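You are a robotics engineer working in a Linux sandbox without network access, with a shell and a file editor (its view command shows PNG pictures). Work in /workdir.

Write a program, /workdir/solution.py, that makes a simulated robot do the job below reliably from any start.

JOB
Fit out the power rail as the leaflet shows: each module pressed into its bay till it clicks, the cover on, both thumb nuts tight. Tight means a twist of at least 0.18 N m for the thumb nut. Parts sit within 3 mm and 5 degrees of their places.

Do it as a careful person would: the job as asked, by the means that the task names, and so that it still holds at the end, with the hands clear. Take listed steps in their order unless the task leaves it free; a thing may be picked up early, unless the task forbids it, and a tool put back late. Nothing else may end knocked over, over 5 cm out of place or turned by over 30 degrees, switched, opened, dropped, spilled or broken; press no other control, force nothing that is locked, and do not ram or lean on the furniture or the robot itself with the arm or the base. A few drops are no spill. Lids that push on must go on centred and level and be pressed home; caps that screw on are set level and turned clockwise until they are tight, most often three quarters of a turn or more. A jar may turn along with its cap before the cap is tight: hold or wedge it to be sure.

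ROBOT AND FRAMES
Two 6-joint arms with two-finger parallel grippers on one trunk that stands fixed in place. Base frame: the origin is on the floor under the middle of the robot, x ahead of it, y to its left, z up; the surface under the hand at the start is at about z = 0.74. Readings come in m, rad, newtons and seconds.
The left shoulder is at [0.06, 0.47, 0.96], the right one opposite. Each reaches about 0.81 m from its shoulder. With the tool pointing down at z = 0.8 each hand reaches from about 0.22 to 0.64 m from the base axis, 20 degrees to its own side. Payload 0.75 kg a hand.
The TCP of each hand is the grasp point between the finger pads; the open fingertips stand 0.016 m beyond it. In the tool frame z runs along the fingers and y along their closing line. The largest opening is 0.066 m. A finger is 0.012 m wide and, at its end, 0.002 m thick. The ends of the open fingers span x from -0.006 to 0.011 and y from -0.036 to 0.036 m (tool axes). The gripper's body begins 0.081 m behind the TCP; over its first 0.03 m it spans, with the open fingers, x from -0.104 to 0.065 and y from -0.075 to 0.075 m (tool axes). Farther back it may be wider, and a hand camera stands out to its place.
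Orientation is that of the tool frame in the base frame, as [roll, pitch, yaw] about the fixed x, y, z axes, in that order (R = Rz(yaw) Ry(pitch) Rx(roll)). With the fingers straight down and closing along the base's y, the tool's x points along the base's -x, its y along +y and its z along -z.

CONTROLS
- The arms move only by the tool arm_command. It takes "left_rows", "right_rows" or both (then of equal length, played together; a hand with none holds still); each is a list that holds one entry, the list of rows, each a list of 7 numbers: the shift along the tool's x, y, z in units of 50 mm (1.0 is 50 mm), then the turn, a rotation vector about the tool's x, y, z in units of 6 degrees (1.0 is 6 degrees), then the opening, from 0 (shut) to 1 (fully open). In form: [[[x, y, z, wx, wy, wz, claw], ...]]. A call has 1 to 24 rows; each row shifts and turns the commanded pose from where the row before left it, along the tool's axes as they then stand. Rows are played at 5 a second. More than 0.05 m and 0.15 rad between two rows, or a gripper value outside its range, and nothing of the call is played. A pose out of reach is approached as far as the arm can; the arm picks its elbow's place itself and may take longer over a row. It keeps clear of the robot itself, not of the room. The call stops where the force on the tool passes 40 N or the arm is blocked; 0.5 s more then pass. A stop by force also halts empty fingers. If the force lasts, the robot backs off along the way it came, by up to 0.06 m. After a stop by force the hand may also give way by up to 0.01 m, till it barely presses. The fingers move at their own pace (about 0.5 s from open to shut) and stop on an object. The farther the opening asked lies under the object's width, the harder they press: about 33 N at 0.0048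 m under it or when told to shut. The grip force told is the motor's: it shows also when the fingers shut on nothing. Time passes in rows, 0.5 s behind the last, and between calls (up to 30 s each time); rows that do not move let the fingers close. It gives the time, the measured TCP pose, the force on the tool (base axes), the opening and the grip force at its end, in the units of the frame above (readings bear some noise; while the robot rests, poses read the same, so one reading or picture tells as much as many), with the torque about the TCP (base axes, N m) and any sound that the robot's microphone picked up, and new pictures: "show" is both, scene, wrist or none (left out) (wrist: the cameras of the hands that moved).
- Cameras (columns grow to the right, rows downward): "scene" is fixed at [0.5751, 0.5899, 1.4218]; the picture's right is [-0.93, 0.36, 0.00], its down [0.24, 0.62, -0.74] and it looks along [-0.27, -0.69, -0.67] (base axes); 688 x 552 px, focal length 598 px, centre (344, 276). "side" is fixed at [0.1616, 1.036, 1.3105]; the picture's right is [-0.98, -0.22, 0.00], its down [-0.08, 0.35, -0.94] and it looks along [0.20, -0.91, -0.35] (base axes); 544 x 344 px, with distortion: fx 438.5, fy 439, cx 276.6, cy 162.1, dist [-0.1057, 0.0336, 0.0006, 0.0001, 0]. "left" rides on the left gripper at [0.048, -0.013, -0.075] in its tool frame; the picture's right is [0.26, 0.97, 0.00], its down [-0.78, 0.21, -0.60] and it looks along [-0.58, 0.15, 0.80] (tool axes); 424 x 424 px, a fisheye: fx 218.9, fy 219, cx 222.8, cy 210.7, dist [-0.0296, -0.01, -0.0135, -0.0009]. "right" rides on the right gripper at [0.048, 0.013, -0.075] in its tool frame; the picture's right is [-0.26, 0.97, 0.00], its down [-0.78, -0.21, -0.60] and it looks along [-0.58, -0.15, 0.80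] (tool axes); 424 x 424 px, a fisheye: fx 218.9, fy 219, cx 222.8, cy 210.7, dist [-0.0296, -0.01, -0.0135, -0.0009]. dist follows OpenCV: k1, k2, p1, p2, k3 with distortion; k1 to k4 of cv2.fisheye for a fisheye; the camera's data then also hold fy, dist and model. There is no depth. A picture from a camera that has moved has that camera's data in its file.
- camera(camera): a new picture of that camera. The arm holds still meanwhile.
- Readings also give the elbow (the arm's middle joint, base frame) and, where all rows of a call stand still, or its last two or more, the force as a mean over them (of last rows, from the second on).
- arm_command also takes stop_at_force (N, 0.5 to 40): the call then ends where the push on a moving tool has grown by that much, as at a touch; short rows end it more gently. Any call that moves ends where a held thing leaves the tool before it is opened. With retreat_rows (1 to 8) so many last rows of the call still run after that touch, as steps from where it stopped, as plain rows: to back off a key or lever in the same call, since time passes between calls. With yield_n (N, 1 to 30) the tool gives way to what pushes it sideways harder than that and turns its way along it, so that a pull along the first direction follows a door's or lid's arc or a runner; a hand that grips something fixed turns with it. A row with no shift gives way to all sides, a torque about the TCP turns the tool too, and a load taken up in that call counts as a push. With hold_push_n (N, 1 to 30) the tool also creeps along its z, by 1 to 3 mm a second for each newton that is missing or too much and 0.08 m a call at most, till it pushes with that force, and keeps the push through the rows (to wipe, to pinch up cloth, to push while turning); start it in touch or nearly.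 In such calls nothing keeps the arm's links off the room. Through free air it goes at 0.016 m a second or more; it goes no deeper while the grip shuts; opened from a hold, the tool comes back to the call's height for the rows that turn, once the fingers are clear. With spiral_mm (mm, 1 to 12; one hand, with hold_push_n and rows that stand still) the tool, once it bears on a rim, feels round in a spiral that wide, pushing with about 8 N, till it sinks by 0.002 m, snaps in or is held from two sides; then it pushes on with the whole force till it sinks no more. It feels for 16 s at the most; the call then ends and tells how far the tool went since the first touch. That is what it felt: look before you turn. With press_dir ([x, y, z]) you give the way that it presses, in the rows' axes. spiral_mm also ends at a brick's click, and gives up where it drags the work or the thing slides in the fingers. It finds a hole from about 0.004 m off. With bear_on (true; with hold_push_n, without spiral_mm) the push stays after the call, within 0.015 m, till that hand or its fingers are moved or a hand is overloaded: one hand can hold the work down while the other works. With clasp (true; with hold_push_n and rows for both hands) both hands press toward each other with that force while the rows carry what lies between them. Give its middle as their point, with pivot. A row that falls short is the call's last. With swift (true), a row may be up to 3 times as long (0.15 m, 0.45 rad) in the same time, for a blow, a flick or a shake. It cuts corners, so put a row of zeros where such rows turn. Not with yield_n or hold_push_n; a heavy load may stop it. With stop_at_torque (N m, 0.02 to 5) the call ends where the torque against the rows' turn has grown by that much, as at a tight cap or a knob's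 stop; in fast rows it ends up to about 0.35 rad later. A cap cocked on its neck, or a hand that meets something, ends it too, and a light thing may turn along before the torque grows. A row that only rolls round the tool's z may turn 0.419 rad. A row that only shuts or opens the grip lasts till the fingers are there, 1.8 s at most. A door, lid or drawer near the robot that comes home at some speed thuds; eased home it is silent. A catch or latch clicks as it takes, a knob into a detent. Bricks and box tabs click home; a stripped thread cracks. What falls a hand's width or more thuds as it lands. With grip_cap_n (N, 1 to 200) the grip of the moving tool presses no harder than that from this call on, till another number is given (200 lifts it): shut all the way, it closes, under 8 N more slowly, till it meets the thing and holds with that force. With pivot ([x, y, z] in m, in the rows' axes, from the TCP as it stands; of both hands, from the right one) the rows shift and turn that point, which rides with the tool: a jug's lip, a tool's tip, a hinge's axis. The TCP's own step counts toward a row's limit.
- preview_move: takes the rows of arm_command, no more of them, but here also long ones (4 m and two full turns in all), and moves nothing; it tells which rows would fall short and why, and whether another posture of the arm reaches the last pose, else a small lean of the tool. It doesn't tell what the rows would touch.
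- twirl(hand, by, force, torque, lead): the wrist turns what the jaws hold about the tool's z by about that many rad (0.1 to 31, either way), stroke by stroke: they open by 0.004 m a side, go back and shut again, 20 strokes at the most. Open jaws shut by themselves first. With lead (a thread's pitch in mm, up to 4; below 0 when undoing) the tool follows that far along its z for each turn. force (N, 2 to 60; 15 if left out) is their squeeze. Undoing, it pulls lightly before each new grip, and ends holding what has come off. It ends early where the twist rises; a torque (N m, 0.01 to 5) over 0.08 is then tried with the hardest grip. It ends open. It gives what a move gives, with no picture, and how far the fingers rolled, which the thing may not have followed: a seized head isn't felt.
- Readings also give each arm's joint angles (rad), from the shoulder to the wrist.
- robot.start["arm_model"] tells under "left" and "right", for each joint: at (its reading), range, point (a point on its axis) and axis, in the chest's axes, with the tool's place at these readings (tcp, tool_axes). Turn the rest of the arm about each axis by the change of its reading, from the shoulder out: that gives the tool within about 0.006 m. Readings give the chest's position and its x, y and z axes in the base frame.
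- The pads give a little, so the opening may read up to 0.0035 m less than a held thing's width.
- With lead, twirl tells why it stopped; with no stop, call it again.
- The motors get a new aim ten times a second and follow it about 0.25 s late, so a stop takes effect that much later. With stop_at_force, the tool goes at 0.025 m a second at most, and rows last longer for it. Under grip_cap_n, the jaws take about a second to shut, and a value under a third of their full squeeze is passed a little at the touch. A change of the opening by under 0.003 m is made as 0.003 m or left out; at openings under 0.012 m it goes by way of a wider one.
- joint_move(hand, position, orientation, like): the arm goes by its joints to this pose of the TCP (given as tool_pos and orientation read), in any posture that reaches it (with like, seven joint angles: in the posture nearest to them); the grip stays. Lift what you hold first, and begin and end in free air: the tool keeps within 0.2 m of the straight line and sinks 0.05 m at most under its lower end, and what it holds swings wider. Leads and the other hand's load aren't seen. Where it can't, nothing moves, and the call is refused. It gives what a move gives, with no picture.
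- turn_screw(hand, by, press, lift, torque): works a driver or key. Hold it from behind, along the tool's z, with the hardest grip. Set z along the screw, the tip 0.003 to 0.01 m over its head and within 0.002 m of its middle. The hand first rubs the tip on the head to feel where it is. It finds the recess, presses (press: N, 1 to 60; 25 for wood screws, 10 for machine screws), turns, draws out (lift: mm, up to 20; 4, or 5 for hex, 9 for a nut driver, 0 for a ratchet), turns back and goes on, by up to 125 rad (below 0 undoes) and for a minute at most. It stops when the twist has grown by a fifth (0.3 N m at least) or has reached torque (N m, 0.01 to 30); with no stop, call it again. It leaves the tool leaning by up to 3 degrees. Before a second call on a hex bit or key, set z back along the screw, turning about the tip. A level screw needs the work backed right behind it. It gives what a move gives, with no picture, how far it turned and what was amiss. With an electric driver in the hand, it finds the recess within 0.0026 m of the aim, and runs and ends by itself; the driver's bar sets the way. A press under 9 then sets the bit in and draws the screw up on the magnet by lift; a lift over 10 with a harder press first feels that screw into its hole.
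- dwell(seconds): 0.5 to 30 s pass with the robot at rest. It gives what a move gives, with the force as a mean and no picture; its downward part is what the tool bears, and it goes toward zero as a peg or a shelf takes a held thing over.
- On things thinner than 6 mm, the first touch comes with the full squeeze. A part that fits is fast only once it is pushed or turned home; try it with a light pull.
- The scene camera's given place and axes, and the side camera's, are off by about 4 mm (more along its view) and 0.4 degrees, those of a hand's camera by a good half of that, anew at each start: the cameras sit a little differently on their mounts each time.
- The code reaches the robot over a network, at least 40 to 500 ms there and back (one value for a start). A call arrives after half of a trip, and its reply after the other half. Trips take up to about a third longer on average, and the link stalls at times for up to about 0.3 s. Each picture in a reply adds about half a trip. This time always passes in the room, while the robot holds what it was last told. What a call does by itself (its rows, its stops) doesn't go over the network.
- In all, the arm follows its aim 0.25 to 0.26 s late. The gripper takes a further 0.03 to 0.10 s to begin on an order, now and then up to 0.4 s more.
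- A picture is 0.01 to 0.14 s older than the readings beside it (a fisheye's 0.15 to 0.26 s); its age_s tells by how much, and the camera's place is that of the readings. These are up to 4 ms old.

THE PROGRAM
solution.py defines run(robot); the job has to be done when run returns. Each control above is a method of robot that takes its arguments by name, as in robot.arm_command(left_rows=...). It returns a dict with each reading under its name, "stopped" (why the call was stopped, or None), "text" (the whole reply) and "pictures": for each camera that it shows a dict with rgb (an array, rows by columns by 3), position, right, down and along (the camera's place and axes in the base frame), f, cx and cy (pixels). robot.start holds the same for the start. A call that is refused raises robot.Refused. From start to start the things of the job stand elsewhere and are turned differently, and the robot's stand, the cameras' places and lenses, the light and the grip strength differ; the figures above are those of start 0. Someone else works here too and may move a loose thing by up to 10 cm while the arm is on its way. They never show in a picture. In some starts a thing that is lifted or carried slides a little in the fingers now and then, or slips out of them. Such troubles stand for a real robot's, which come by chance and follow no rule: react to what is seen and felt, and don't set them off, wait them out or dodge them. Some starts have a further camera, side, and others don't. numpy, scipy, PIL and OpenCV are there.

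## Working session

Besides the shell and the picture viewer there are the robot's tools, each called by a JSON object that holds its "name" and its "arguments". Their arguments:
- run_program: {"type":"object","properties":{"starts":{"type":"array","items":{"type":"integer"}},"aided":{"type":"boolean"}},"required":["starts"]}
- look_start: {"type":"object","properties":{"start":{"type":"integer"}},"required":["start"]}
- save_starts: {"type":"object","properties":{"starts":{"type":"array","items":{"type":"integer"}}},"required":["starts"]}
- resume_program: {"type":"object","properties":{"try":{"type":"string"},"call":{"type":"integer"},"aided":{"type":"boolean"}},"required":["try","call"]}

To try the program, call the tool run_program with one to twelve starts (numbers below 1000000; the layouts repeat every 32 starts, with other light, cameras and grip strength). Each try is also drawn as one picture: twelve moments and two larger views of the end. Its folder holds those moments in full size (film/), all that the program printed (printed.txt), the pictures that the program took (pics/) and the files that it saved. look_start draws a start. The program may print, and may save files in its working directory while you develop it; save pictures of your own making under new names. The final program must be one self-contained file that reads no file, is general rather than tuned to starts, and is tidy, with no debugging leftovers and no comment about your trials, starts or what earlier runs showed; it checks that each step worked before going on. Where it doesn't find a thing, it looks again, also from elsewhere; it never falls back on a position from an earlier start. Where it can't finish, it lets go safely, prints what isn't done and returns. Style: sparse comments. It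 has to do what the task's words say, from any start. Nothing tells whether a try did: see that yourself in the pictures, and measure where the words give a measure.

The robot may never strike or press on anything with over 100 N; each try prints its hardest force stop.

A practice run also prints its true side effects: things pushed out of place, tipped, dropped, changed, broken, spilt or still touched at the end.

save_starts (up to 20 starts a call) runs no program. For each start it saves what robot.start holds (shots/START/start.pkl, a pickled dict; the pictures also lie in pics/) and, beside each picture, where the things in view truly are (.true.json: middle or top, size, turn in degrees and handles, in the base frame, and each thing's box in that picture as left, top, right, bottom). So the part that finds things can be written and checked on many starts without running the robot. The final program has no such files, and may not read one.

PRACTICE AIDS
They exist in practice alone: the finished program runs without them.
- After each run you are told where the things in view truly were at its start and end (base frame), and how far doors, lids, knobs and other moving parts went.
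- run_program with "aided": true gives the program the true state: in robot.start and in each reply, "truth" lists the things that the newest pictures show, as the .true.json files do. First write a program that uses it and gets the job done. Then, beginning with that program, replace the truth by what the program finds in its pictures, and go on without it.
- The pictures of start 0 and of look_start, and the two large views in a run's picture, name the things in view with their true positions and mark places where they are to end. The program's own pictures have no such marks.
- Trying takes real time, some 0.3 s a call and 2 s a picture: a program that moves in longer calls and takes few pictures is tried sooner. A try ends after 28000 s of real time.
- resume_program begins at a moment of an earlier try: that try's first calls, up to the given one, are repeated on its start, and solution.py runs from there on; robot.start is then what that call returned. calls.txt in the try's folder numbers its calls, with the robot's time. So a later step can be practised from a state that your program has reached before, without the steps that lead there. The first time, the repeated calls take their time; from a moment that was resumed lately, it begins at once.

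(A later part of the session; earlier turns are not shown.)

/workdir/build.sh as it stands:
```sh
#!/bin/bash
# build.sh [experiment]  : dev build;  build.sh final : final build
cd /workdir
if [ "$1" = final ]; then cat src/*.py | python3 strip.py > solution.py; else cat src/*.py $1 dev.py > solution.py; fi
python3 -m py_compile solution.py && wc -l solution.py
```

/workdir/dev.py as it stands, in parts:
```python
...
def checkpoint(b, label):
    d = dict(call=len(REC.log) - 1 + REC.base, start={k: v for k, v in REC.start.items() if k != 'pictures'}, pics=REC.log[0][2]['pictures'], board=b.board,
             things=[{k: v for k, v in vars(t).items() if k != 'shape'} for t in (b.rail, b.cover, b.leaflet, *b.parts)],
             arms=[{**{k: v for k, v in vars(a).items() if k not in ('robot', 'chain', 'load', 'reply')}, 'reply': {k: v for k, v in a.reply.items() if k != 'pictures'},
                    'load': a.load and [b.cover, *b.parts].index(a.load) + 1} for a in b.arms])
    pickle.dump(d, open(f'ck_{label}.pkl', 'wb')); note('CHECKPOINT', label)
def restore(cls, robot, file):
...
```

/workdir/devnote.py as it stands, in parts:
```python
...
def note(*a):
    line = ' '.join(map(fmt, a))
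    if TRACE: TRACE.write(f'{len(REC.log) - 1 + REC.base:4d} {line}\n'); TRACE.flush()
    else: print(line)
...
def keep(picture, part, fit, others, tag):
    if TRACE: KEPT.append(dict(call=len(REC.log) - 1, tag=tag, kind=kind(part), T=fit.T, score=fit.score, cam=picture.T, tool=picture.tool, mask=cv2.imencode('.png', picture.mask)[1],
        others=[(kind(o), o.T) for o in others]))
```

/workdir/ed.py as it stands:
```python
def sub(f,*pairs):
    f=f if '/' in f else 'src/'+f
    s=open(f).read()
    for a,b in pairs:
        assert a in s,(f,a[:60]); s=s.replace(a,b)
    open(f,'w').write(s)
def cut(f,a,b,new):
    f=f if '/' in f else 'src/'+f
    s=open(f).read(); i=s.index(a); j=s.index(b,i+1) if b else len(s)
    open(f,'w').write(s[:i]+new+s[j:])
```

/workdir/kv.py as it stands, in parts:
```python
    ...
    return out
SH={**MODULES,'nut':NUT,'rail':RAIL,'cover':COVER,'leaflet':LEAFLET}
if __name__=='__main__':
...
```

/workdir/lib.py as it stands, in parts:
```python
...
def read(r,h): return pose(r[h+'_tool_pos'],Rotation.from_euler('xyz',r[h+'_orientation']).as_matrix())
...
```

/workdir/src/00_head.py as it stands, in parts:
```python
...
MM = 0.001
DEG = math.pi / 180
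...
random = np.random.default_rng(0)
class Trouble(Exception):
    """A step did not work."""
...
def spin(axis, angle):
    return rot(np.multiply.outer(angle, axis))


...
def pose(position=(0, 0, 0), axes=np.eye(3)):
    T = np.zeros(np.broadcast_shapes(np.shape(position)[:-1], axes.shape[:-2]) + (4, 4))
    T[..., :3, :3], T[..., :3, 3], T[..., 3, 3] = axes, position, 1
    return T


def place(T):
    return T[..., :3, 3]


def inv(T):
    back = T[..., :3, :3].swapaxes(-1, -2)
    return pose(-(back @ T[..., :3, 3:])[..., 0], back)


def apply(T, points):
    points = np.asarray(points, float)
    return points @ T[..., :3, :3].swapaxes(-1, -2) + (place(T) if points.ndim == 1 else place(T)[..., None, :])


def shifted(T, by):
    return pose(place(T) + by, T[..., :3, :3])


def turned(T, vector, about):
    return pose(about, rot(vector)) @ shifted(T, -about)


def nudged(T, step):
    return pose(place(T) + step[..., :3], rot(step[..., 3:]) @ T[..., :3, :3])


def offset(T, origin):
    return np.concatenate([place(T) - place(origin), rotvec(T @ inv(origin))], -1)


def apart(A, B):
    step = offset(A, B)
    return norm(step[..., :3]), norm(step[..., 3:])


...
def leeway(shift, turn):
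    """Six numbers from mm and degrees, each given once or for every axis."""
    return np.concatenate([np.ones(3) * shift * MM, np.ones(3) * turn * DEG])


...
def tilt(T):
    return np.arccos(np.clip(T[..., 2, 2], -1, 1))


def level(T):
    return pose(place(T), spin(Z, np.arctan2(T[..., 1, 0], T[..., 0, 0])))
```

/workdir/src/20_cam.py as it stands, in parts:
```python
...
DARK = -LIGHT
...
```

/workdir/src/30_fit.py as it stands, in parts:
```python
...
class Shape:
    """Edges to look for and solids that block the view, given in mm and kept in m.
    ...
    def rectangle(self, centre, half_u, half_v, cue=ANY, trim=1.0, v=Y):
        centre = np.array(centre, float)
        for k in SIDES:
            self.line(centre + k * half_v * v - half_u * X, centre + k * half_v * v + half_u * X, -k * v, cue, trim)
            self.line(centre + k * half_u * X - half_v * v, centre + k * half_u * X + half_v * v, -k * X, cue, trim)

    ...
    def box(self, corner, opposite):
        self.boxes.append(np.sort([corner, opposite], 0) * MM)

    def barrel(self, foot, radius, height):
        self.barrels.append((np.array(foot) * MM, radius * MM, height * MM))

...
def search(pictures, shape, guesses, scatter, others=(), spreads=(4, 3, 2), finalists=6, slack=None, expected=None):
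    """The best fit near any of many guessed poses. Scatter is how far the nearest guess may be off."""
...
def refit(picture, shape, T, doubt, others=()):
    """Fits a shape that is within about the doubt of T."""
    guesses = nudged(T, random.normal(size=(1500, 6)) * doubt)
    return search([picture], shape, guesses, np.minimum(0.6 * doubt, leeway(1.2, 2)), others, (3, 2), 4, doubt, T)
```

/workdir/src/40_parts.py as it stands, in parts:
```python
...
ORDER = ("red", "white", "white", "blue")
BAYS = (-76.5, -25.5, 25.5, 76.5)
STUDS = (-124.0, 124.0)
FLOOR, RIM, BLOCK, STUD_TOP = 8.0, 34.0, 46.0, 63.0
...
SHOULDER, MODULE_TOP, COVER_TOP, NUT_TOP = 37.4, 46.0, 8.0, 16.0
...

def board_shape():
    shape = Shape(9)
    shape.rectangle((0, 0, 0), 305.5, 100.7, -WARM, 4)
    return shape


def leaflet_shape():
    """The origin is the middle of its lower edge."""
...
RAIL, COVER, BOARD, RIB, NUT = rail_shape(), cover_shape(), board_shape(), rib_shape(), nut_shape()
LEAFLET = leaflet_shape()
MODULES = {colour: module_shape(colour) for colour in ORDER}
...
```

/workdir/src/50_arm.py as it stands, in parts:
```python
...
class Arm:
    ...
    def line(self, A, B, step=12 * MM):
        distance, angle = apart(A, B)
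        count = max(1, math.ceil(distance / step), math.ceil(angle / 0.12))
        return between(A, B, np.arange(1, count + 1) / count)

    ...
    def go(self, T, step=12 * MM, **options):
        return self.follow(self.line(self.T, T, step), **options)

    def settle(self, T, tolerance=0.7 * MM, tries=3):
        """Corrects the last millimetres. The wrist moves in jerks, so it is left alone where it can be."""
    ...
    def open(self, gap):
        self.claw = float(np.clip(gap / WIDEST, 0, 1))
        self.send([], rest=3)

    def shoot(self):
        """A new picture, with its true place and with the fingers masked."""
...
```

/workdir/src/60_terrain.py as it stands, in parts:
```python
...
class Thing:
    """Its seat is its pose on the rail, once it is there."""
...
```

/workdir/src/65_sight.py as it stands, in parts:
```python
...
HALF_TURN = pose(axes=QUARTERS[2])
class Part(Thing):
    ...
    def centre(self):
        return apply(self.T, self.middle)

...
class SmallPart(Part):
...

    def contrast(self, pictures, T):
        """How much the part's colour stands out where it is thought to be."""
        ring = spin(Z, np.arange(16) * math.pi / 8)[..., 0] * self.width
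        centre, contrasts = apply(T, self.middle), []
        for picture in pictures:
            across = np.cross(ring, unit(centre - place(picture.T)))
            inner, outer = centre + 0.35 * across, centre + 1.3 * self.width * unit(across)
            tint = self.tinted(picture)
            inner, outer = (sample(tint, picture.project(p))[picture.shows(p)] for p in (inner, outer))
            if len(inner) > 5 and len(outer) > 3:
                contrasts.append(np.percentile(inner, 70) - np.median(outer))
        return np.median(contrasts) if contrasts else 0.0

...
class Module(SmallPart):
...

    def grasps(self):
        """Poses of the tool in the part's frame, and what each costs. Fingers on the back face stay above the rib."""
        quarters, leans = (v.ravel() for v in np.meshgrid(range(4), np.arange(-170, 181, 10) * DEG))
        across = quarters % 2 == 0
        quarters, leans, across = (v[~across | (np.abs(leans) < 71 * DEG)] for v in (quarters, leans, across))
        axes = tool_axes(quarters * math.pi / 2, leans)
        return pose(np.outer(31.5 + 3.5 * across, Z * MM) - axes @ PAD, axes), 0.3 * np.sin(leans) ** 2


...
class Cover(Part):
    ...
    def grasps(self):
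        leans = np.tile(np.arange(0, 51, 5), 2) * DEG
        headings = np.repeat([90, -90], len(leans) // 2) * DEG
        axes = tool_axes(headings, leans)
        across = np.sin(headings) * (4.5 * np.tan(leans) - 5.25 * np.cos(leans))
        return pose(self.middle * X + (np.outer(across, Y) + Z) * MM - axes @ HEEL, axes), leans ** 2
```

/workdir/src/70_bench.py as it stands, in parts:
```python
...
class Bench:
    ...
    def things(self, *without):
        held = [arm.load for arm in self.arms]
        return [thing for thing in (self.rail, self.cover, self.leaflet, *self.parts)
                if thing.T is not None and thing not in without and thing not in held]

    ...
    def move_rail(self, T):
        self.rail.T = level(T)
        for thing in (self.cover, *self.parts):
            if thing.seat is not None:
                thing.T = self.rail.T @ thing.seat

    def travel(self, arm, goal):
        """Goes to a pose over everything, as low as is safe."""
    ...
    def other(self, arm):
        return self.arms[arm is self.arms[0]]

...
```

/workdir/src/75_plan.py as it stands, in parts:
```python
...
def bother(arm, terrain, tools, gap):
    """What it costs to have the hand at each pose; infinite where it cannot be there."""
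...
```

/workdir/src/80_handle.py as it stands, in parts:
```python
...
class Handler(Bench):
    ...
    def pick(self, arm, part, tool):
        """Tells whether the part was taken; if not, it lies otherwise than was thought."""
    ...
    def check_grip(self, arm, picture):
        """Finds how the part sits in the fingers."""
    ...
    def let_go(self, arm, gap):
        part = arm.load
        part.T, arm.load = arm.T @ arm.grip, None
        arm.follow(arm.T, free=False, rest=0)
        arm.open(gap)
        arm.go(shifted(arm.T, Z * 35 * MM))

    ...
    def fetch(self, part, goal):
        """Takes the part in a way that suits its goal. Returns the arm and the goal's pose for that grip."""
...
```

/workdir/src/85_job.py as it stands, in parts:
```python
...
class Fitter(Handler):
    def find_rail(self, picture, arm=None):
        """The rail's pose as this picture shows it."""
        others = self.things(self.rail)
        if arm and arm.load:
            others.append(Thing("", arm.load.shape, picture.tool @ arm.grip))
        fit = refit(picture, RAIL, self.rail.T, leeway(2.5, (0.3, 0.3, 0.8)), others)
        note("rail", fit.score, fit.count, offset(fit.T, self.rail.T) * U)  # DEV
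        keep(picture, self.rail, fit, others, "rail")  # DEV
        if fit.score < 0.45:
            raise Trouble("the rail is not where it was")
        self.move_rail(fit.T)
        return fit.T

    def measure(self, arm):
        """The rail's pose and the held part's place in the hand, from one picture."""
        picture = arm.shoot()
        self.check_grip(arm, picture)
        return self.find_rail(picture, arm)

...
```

{"name": "resume_program", "arguments": {"try": "013_start4", "call": 214}}

```text
start 4: the program ran to its end; ended at 435 s after 19 calls; force stops 0; side effects: rail cover is still touched; rail cover does not stay where it was left; picture: runs/014_start4/film.png
truly, at the start (base frame, m): rail cover middle [0.485, 0.015, 0.766], turned -90.0 degrees; red switch module middle [0.633, -0.204, 0.773], turned -12.0 degrees; white mains module middle [0.502, 0.24, 0.773], turned 7.0 degrees; white mains module middle [0.421, -0.252, 0.769], turned 162.0 degrees; blue charging module middle [0.416, 0.294, 0.769], turned 127.0 degrees; thumb nut middle [0.586, 0.339, 0.748], turned 163.0 degrees; thumb nut middle [0.506, -0.317, 0.753], turned 6.0 degrees; power rail board middle [0.543, 0.015, 0.751], turned -90.0 degrees; power rail middle [0.603, 0.015, 0.781], turned -90.0 degrees; filler cap middle [0.458, -0.392, 0.748], turned 90.0 degrees; gauge cap middle [0.533, -0.392, 0.766], turned 90.0 degrees; purple cutting middle [0.444, -0.472, 0.794], turned 170.0 degrees
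truly, at the end (base frame, m): rail cover middle [0.6, 0.018, 0.824], turned -90.0 degrees; red switch module middle [0.601, 0.095, 0.782], turned -90.0 degrees; white mains module middle [0.601, 0.044, 0.782], turned -90.0 degrees; white mains module middle [0.601, -0.007, 0.782], turned -90.0 degrees; blue charging module middle [0.601, -0.058, 0.781], turned -90.0 degrees; thumb nut middle [0.586, 0.34, 0.748], turned 164.0 degrees; thumb nut middle [0.506, -0.317, 0.753], turned 6.0 degrees; power rail middle [0.6, 0.019, 0.781], turned -90.0 degrees; power rail board middle [0.543, 0.018, 0.751], turned -90.0 degrees; power rail leaflet middle [0.818, 0.097, 0.873], turned -92.0 degrees; purple cutting middle [0.444, -0.472, 0.794], turned 170.0 degrees; filler cap middle [0.458, -0.392, 0.748], turned 90.0 degrees; green cutting middle [0.51, -0.472, 0.794], turned 90.0 degrees; gauge cap middle [0.533, -0.392, 0.766], turned 90.0 degrees; cutting block middle [0.543, -0.472, 0.75], turned -90.0 degrees; purple cutting middle [0.576, -0.472, 0.794], turned -110.0 degrees
calls 19 pictures 6 real 36 in calls 33 cpu 3 clock 434.2
```

```bash
cd /workdir; cat runs/014_start4/trace.txt | cut -c1-200; python3 kv.py 014_start4 0 99 1.3
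```

```text
 214 left [inf inf inf inf 1.41 1.21 1.27 1.39 1.51 1.62 1.76 inf inf inf inf inf inf inf inf inf inf inf]
 214 right [inf inf inf inf inf inf inf inf inf inf inf inf inf inf inf inf 1.58 1.34 1.37 1.49 1.62 1.76]
 218 cover 0.79 249 [1.34 0.75 0.09 -0.10 0.28 0.12]
 218 rail 0.62 103 [0.33 0.02 0.65 -0.31 -0.06 0.35]
 222 at grasp [0.31 1.43 -1.03 0.20 -0.15 0.05] [-1.20 1.70 1.80]
 223 gap 44.40 [-0.91 -0.25 -1.03 -0.11 -0.03 0.08] [-1.51 0.17 2.11]
 225 grip 0.68 0.68 152 [0.13 -0.29 -0.29 0.03 0.28 -0.19] [0.02 -0.00 -0.01 -0.01 0.03 -0.00] gap 44.40
 227 grip 0.66 0.67 149 [0.31 -0.03 -0.39 0.06 0.32 0.03] [0.05 -0.01 -0.09 0.01 0.05 0.00] gap 44.40
 227 rail 0.79 49 [0.02 0.00 -0.36 0.05 0.00 -0.43]
 227 cover in rail [-2.03 -45.5 84.4 -0.71 0.07 0.38] grip [-0.81 -0.32 -1.23 0.09 0.63 -0.17]
 229 grip 0.63 0.63 150 [-0.10 0.07 0.27 0.12 -0.27 0.13] [0.13 0.06 -0.17 0.29 0.03 0.22] gap 44.40
 229 rail 0.64 145 [-0.00 2.74 -0.67 -0.08 0.02 -0.10]
 229 cover in rail [3.54 -1.87 98.7 -0.18 0.25 -0.06] grip [-0.91 -0.26 -0.96 0.21 0.36 -0.04]
 231 grip 0.62 0.63 150 [0.01 0.03 -0.04 0.02 0.09 -0.02] [0.08 0.04 -0.13 0.15 0.01 0.10] gap 44.40
 231 rail 0.71 120 [0.23 -0.01 -0.08 -0.04 0.05 -0.01]
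 231 cover in rail [2.18 -3.04 85.4 -0.26 0.01 -0.28] grip [-0.90 -0.23 -1.00 0.23 0.46 -0.06]
 233 grip 0.65 0.66 150 [-0.03 0.05 -0.04 0.18 0.26 0.15] [0.11 0.03 -0.18 0.13 -0.01 0.07] gap 44.40
 233 rail 0.58 122 [0.20 0.15 0.38 -0.03 0.05 0.30]
 233 cover in rail [0.69 -1.27 71.5 -0.42 0.09 -0.67] grip [-0.93 -0.18 -1.04 0.41 0.72 0.09]
 233 CHECKPOINT hover
```

View /workdir/v/a.png

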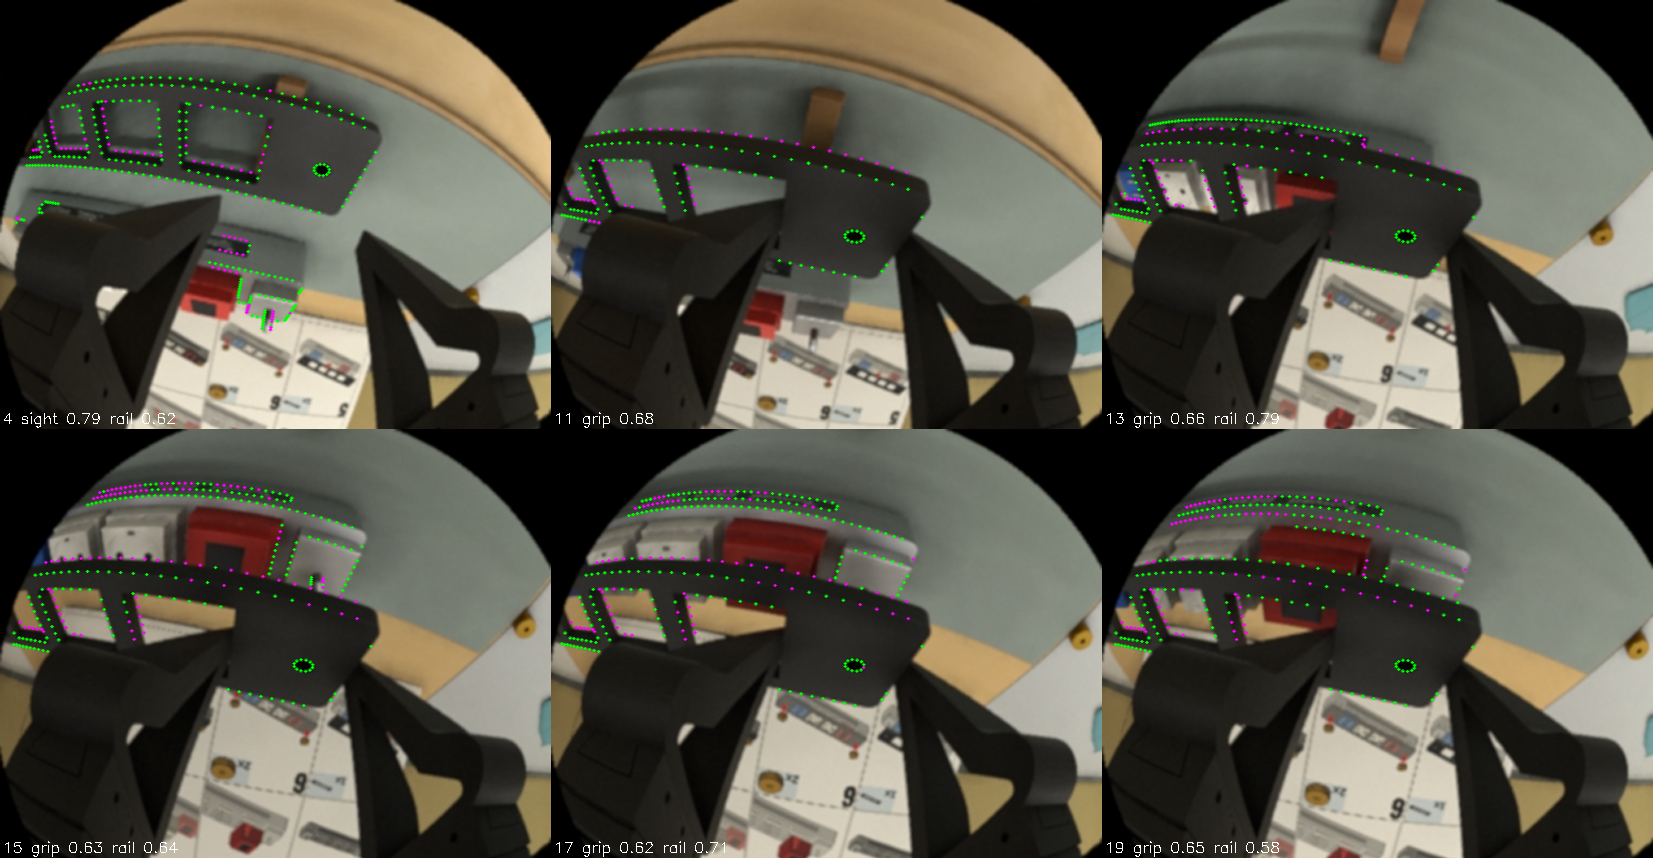

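```bash
cd /workdir; cat > t.py <<'E'
from ed import *
sub('65_sight.py',("""    def grasps(self):
        leans = np.tile(""","""    def contrast(self, pictures, T):
        return 1.0

    def locate(self, pictures, centre, others):
        \"\"\"The cover's pose, if it is within about a decimetre of the given place.\"\"\"
        count = 20000
        guesses = nudged(shifted(level(self.T), centre - self.centre), random.normal(size=(count, 6)) * leeway((50, 50, 6), (2, 2, 10)))
        return search(pictures, self.shape, guesses, leeway(3, 1.2), others, (6, 4, 3, 2))

    def grasps(self):
        leans = np.tile("""),("(np.outer(across, Y) + Z) * MM","(np.outer(across, Y) + 1.5 * Z) * MM"))
open('src/87_cover.py','w').write('''
    # ------------------------------------------------------------ the cover

    def take_cover(self):
        cover = self.cover
        tools, price = cover.grasps()
        for _ in range(4):
            terrain, choices = self.terrain(), []
            for arm, end, turn in itertools.product(self.arms, (np.eye(4), HALF_TURN), (np.eye(4), HALF_TURN)):
                goal = self.rail.T @ shifted(turn, Z * STUD_TOP * MM)
                cost = (bother(arm, terrain, shifted(cover.T @ end @ tools, Z * 3 * MM), cover.opening) + price
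                        + bother(arm, terrain, goal @ tools, cover.width + 4 * MM) + 3 * apart(cover.T @ end, goal)[1])
                choices.append((cost.min(), arm, cover.T @ end, tools[cost.argmin()], turn))
            cost, arm, cover.T, tool, turn = min(choices, key=lambda choice: choice[0])
            note("cover plan", arm.side, cost, 180 - tilt(tool) / DEG)  # DEV
            if not np.isfinite(cost):
                raise Trouble("no hand can take the cover")
            if self.pick(arm, cover, cover.T @ tool):
                return arm, turn
        raise Trouble("the cover cannot be taken")

    def thread_cover(self, arm, turn):
        """Lowers the held end over its stud, then swings the far end to and fro till it sinks over the other."""
        holes = np.outer(STUDS, X * MM)
        rail, near = self.measure(arm) @ turn, apply(arm.grip, holes[0])

        def tool(height, far, yaw=0.0, aside=0.0):
            slope = (height - far) / (STUDS[1] - STUDS[0])
            cover = shifted(turned(np.eye(4), Y * slope + Z * yaw * DEG, holes[0]), (Z * height + aside) * MM)
            return rail @ cover @ inv(arm.grip)

        def heights():
            return apply(inv(rail) @ arm.T @ arm.grip, holes)[:, 2] / MM

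        def bear(marks, force):
            marks = [arm.T] + marks
            arm.bear(np.concatenate([arm.line(a, b, 1.5 * MM) for a, b in zip(marks, marks[1:])]), -force * Z, near)
            note("   cover", (apply(inv(rail) @ arm.T @ arm.grip, holes) - holes) * 1e3, arm.force)  # DEV

        arm.go(tool(STUD_TOP + 3, STUD_TOP + 10), 6 * MM)
        arm.settle(tool(STUD_TOP + 3, STUD_TOP + 10), 0.6 * MM, 2)
        note("   start", (apply(inv(rail) @ arm.T @ arm.grip, holes) - holes) * 1e3, arm.force)  # DEV
        bear([tool(STUD_TOP - 4, STUD_TOP + 5)], 0.5)
        for radius in (1.2, 2.2):
            if heights()[0] > STUD_TOP - 2.5:
                bear([tool(STUD_TOP - 3, STUD_TOP + 6, 0, radius * way) for way in spin(Z, np.arange(9) * math.pi / 4)[..., 0]], 1.5)
        if heights()[0] > STUD_TOP - 2.5:
            return False
        low = STUD_TOP - 6
        for sweep in (0.8, 1.6):
            bear([tool(low, STUD_TOP + 2 - k, sweep * math.sin(k * math.pi / 4) * min(1, 2.5 - k / 4)) for k in range(9)], 1.0)
            self.check_grip(arm, arm.shoot())
            note("   heights", heights())  # DEV
            if heights()[1] < STUD_TOP - 3:
                return True
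        return False

    def cover_heights(self, arm):
        """How far the cover's ends stand above their seats."""
        picture, cover = arm.shoot(), self.cover
        rail = self.find_rail(picture)
        home = pose(Z * BLOCK * MM, np.round(cover.seat[:3, :3]))
        fit = refit(picture, COVER, rail @ shifted(home, Z * 3 * MM), leeway((1, 1, 5), (2, 0.7, 0.4)), self.things(cover))
        keep(picture, cover, fit, self.things(cover), "seat")  # DEV
        ends = apply(inv(rail @ home) @ fit.T, np.outer(STUDS, X * MM))
        note("cover seat", fit.score, fit.count, ends * 1e3)  # DEV
        if fit.score < 0.4:
            raise Trouble("the cover is not on the rail")
        cover.seat = inv(rail) @ fit.T
        cover.T = self.rail.T @ cover.seat
        return ends[:, 2]

    def fit_cover(self):
        arm, turn = self.take_cover()
        for _ in range(4):
            self.travel(arm, self.rail.T @ shifted(turn, Z * (STUD_TOP + 35) * MM) @ inv(arm.grip))
            if self.thread_cover(arm, turn):
                break
            arm.go(shifted(arm.T, Z * 20 * MM), 4 * MM, free=False)
        else:
            raise Trouble("the cover does not go over the studs")
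        self.let_go(arm, self.cover.width + 5 * MM)
        self.cover.seat = shifted(turn, Z * BLOCK * MM)
        self.move_rail(self.rail.T)
        return self.cover_heights(arm)
''')
E
python3 t.py; cat > exp/c2.py <<'E'
def run(robot):
    b = restore(Fitter, robot, '013_start4/ck_modules.pkl')
    print(b.fit_cover() * 1e3)
    checkpoint(b, 'cover')
E
./build.sh exp/c2.py
```

```text
1683 solution.py
```

{"name": "resume_program", "arguments": {"try": "013_start4", "call": 214}}

```text
start 4: the program ran to its end; ended at 442 s after 23 calls; force stops 0; side effects: none; picture: runs/015_start4/film.png
truly, at the start (base frame, m): rail cover middle [0.485, 0.015, 0.766], turned -90.0 degrees; red switch module middle [0.633, -0.204, 0.773], turned -12.0 degrees; white mains module middle [0.502, 0.24, 0.773], turned 7.0 degrees; white mains module middle [0.421, -0.252, 0.769], turned 162.0 degrees; blue charging module middle [0.416, 0.294, 0.769], turned 127.0 degrees; thumb nut middle [0.586, 0.339, 0.748], turned 163.0 degrees; thumb nut middle [0.506, -0.317, 0.753], turned 6.0 degrees; power rail board middle [0.543, 0.015, 0.751], turned -90.0 degrees; power rail middle [0.603, 0.015, 0.781], turned -90.0 degrees; filler cap middle [0.458, -0.392, 0.748], turned 90.0 degrees; gauge cap middle [0.533, -0.392, 0.766], turned 90.0 degrees; purple cutting middle [0.444, -0.472, 0.794], turned 170.0 degrees
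truly, at the end (base frame, m): rail cover middle [0.6, 0.017, 0.8], turned -90.0 degrees; red switch module middle [0.601, 0.093, 0.782], turned -90.0 degrees; white mains module middle [0.601, 0.042, 0.782], turned -90.0 degrees; white mains module middle [0.602, -0.009, 0.782], turned -90.0 degrees; blue charging module middle [0.602, -0.06, 0.781], turned -90.0 degrees; thumb nut middle [0.586, 0.339, 0.748], turned 163.0 degrees; thumb nut middle [0.506, -0.317, 0.753], turned 6.0 degrees; power rail middle [0.6, 0.017, 0.781], turned -90.0 degrees; power rail board middle [0.543, 0.016, 0.751], turned -90.0 degrees; power rail leaflet middle [0.818, 0.097, 0.873], turned -92.0 degrees; purple cutting middle [0.444, -0.472, 0.794], turned 170.0 degrees; filler cap middle [0.458, -0.392, 0.748], turned 90.0 degrees; green cutting middle [0.51, -0.472, 0.794], turned 90.0 degrees; gauge cap middle [0.533, -0.392, 0.766], turned 90.0 degrees; cutting block middle [0.543, -0.472, 0.75], turned -90.0 degrees; purple cutting middle [0.576, -0.472, 0.794], turned -110.0 degrees
[0.54 0.96]
calls 23 pictures 5 real 47 in calls 45 cpu 2 clock 441.9
```

```bash
cd /workdir; cat runs/015_start4/trace.txt | cut -c1-200; python3 kv.py 015_start4 12 99 1.3
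```

```text
 214 cover plan left 1.25 25.00
 218 sight cover 0.79 253 contrast 1.00 (485.5 132.7 764.9 tilt 0.6 yaw -90.3) moved [1.15 0.51 -0.23]
 218    rib now 0 (485.5 132.7 764.9 tilt 0.0 yaw -90.3)
 222 at grasp [0.46 -0.59 0.69 -0.26 -0.09 0.02] [0.80 -1.10 1.40]
 223 gap 44.40 [0.95 0.10 -0.31 -0.26 -0.09 -0.21] [0.47 -1.37 5.83]
 225 grip 0.71 0.71 153 [-0.44 -0.21 0.24 0.16 0.13 -0.03] [-0.01 -0.00 0.03 -0.02 0.01 -0.01] gap 44.40
 227 grip 0.65 0.65 153 [0.19 0.07 -0.11 0.29 0.11 0.24] [0.10 0.02 -0.15 0.12 0.05 0.07] gap 44.40
 227 rail 0.60 135 [0.28 0.53 -0.01 0.01 0.01 -0.05]
 230    start [0.33 -0.06 64.9 0.21 -0.61 72.4] [7.20 -5.40 -2.80]
 231    cover [-1.27 -0.19 56.9 -1.42 -0.29 65.6] [-1.20 2.40 0.90]
 232    cover [-0.98 -0.23 55.9 -0.98 -0.42 55.7] [-7.60 6.10 0.20]
 233 grip 0.63 0.63 153 [-0.03 -0.09 0.07 -0.09 0.14 -0.03] [0.08 0.01 -0.13 0.08 0.03 0.05] gap 44.40
 233    heights [56.0 55.5]
 237 rail 0.48 114 [0.39 3.90 0.95 -0.06 0.05 0.36]
 237 cover seat 0.65 196 [-120.3 -0.95 0.54 127.7 -1.62 0.96]
 237 CHECKPOINT coverTraceback (most recent call last):
  File "/workdir/kv.py", line 2, in <module>
    from lib import *
  File "/workdir/lib.py", line 2, in <module>
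    for _f in sorted(glob.glob('/workdir/src/*.py')): exec(compile(open(_f).read(),_f,'exec'))
                                                           ~~~~~~~^^^^^^^^^^^^^^^^^^^^^^^^^^^
  File "/workdir/src/87_cover.py", line 4
    def take_cover(self):
IndentationError: unexpected indent
```

View /workdir/v/a.png

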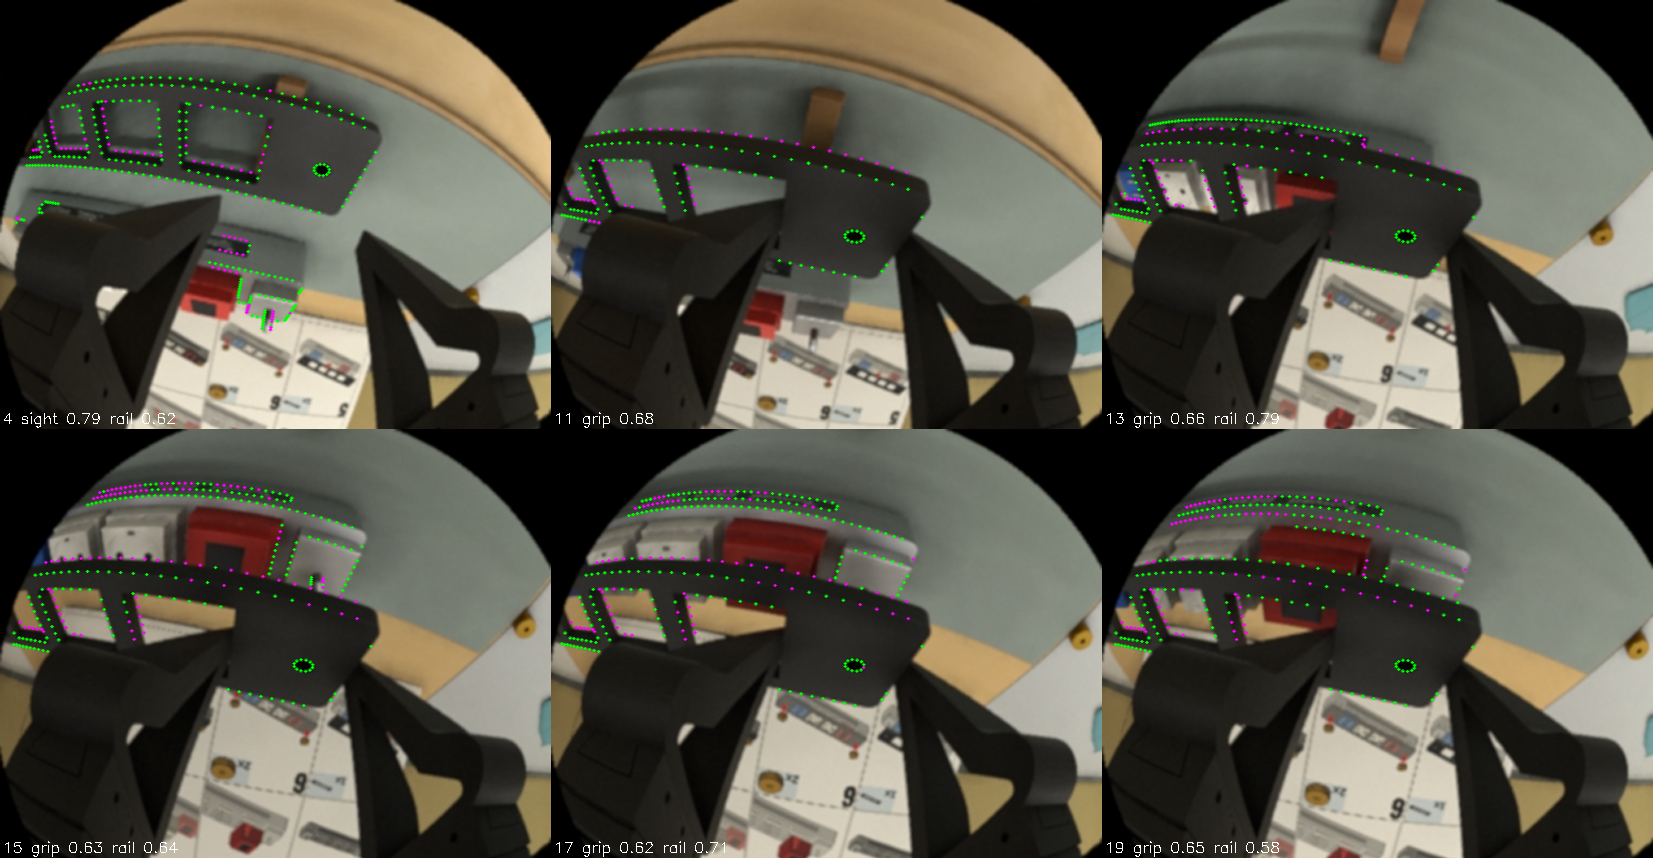

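```bash
cd /workdir; cat > t.py <<'E'
from ed import *
sub('./lib.py',("for _f in sorted(glob.glob('/workdir/src/*.py')): exec(compile(open(_f).read(),_f,'exec'))","open('/tmp/all.py','w').write(''.join(open(_f).read() for _f in sorted(glob.glob('/workdir/src/*.py')))); exec(compile(open('/tmp/all.py').read(),'/tmp/all.py','exec'))"))
sub('./kv.py',("'leaflet':LEAFLET}","'leaflet':LEAFLET,'closed':CLOSED}"))
sub('40_parts.py',("def board_shape():",'''def closed_shape():
    """The rail with its modules and its cover."""
    shape, top = Shape(4), BLOCK + COVER_TOP
    shape.box((-142, -29, 0), (142, 29, RIM))
    shape.box((-139.5, -22, RIM), (139.5, 22, BLOCK))
    shape.box((-142, -29, BLOCK), (142, 29, top))
    shape.rectangle((0, -29, 17), 100, 6, DARK, v=Z)
    shape.rectangle((0, 0, BLOCK), 142, 29, DARK, 7)
    shape.rectangle((0, 0, top), 142, 29, trim=7)
    for x, colour in zip(BAYS, ORDER):
        shape.rectangle((x, 0, top), 19.4, 19.4, X if colour == "red" else Z, 2)
    for x in STUDS:
        shape.barrel((x, 0, top), 3, STUD_TOP - top - 0.5)
    return shape


def board_shape():'''),("LEAFLET = leaflet_shape()","CLOSED, LEAFLET = closed_shape(), leaflet_shape()"))
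sub('85_job.py',("""        others = self.things(self.rail)
""","""        others, shape = self.things(self.rail), RAIL
        if self.cover.seat is not None:
            others, shape = [other for other in others if other.seat is None or isinstance(other, Nut)], CLOSED
"""),("refit(picture, RAIL, self.rail.T","refit(picture, shape, self.rail.T"),("""keep(picture, self.rail, fit, others, "rail")""","""keep(picture, self.rail if shape is RAIL else Thing("closed", shape, None), fit, others, "rail")"""))
cut('87_cover.py','    def cover_heights','    def fit_cover','''    def cover_heights(self, arm):
        """How far the cover's ends stand above their seats."""
        picture, cover = arm.shoot(), self.cover
        home = self.rail.T @ cover.seat
        fit = refit(picture, COVER, shifted(home, Z * 3 * MM), leeway((2, 2, 5), (2, 0.7, 0.6)), self.things(cover))
        keep(picture, cover, fit, self.things(cover), "seat")  # DEV
        ends = apply(inv(home) @ fit.T, np.outer(STUDS, X * MM))
        note("cover seat", fit.score, fit.count, ends * 1e3)  # DEV
        if fit.score < 0.4:
            raise Trouble("the cover is not on the rail")
        return ends[:, 2]

''')
open('src/88_nuts.py','w').write('''
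    # ------------------------------------------------------------ the nuts

    def arc(self, arm, axis, tool, gap, without):
        """The longest run of headings, clockwise, that a tool can go through on a nut, and its mean cost."""
        step = 5 * DEG
        angles = -step * np.arange(144)
        tools = axis @ pose(axes=spin(Z, angles)) @ tool
        costs = bother(arm, self.terrain(*without), tools, gap)
        joins = np.abs(np.diff(arm.angles(tools), axis=0)).max(1) < 0.35
        best = -np.inf, angles[:0]
        for first in np.flatnonzero(np.isfinite(costs[:72])):
            last = first
            while last - first < 36 and joins[last] and np.isfinite(costs[last + 1]):
                last += 1
                worth = math.log(last - first) - 0.5 * costs[first:last + 1].mean() - 0.2 * costs[first:last + 1].max()
                if worth > best[0]:
                    best = worth, angles[first:last + 1]
        return best
''')
E
python3 t.py; cat > exp/n1.py <<'E'
def run(robot):
    b = restore(Fitter, robot, '015_start4/ck_cover.pkl')
    b.rail.T = shifted(b.rail.T, -Y * 3.9 * MM); b.move_rail(b.rail.T)
    nut = max(b.parts[4:], key=lambda p: p.centre[1])
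    seat = pose(np.array([STUDS[0], 0, STUD_TOP]) * MM)
    arm, T = b.fetch(nut, b.rail.T @ seat)
    tool = inv(arm.grip)
    worth, angles = b.arc(arm, b.rail.T @ seat, tool, nut.opening, [])
    note('arc', worth, angles[[0, -1]] / DEG, 'lean', 180 - tilt(tool) / DEG)
    at = lambda angle, z: b.rail.T @ shifted(seat, Z * z * MM) @ pose(axes=spin(Z, angle)) @ inv(arm.grip)
    b.travel(arm, at(angles[0], 12))
    b.measure(arm)
    arm.go(at(angles[0], 3), 4 * MM); arm.settle(at(angles[0], 3), .5 * MM)
    b.measure(arm)
    arm.settle(at(angles[0], 3), .5 * MM)
    state = lambda: offset(inv(b.rail.T @ seat) @ arm.T @ arm.grip, pose(axes=spin(Z, angles[0]))) * U
    note('over', state(), arm.force)
    checkpoint(b, 'over')
    for z in (0, -2, -4, -6, -8):
        arm.bear(at(angles[0], z), -0.5 * Z, place(arm.grip), rest=2)
        note('down', z, state(), arm.force)
    b.measure(arm)
    note('now', state())
    checkpoint(b, 'on')
E
./build.sh exp/n1.py
```

```text
1737 solution.py
```

{"name": "resume_program", "arguments": {"try": "015_start4", "call": 237}}

```text
start 4: the program ran to its end; ended at 445 s after 2 calls; force stops 0; side effects: none; picture: runs/016_start4/film.png
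truly, at the start (base frame, m): rail cover middle [0.485, 0.015, 0.766], turned -90.0 degrees; red switch module middle [0.633, -0.204, 0.773], turned -12.0 degrees; white mains module middle [0.502, 0.24, 0.773], turned 7.0 degrees; white mains module middle [0.421, -0.252, 0.769], turned 162.0 degrees; blue charging module middle [0.416, 0.294, 0.769], turned 127.0 degrees; thumb nut middle [0.586, 0.339, 0.748], turned 163.0 degrees; thumb nut middle [0.506, -0.317, 0.753], turned 6.0 degrees; power rail board middle [0.543, 0.015, 0.751], turned -90.0 degrees; power rail middle [0.603, 0.015, 0.781], turned -90.0 degrees; filler cap middle [0.458, -0.392, 0.748], turned 90.0 degrees; gauge cap middle [0.533, -0.392, 0.766], turned 90.0 degrees; purple cutting middle [0.444, -0.472, 0.794], turned 170.0 degrees
truly, at the end (base frame, m): rail cover middle [0.6, 0.017, 0.8], turned -90.0 degrees; red switch module middle [0.601, 0.093, 0.782], turned -90.0 degrees; white mains module middle [0.601, 0.042, 0.782], turned -90.0 degrees; white mains module middle [0.602, -0.009, 0.782], turned -90.0 degrees; blue charging module middle [0.602, -0.06, 0.781], turned -90.0 degrees; thumb nut middle [0.586, 0.339, 0.748], turned 163.0 degrees; thumb nut middle [0.506, -0.317, 0.753], turned 6.0 degrees; purple cutting middle [0.444, -0.472, 0.794], turned 170.0 degrees; filler cap middle [0.458, -0.392, 0.748], turned 90.0 degrees; green cutting middle [0.51, -0.472, 0.794], turned 90.0 degrees; gauge cap middle [0.533, -0.392, 0.766], turned 90.0 degrees; power rail leaflet middle [0.818, 0.097, 0.873], turned -92.0 degrees; power rail middle [0.6, 0.017, 0.781], turned -90.0 degrees; cutting block middle [0.543, -0.472, 0.75], turned -90.0 degrees; purple cutting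 middle [0.576, -0.472, 0.794], turned -110.0 degrees; power rail board middle [0.543, 0.016, 0.751], turned -90.0 degrees
Traceback (most recent call last):
  File "solution.py", line 1734, in run
    try: _run(REC)
         ~~~~^^^^^
  File "solution.py", line 1670, in run
    arm, T = b.fetch(nut, b.rail.T @ seat)
             ~~~~~~~^^^^^^^^^^^^^^^^^^^^^^
  File "solution.py", line 1421, in fetch
    arm, tool = plan.first_grasp()
                ~~~~~~~~~~~~~~~~^^
  File "solution.py", line 1295, in first_grasp
    raise Trouble(f"no hand can take the {self.part.name}")
<run_path>.Trouble: no hand can take the thumb nut

calls 2 pictures 1 real 4 in calls 3 cpu 2 clock 445.0
```

```bash
cd /workdir; wc -l src/*; cat build.sh
```

```text
  105 src/00_head.py
   45 src/10_kin.py
  140 src/20_cam.py
  142 src/30_fit.py
  168 src/40_parts.py
  174 src/50_arm.py
   62 src/60_terrain.py
  209 src/65_sight.py
  181 src/70_bench.py
   84 src/75_plan.py
  117 src/80_handle.py
  136 src/85_job.py
   82 src/87_cover.py
   19 src/88_nuts.py
 1664 total
#!/bin/bash
# build.sh [experiment]  : dev build;  build.sh final : final build
cd /workdir
if [ "$1" = final ]; then cat src/*.py | python3 strip.py > solution.py; else cat src/*.py $1 dev.py > solution.py; fi
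python3 -m py_compile solution.py && wc -l solution.py
```

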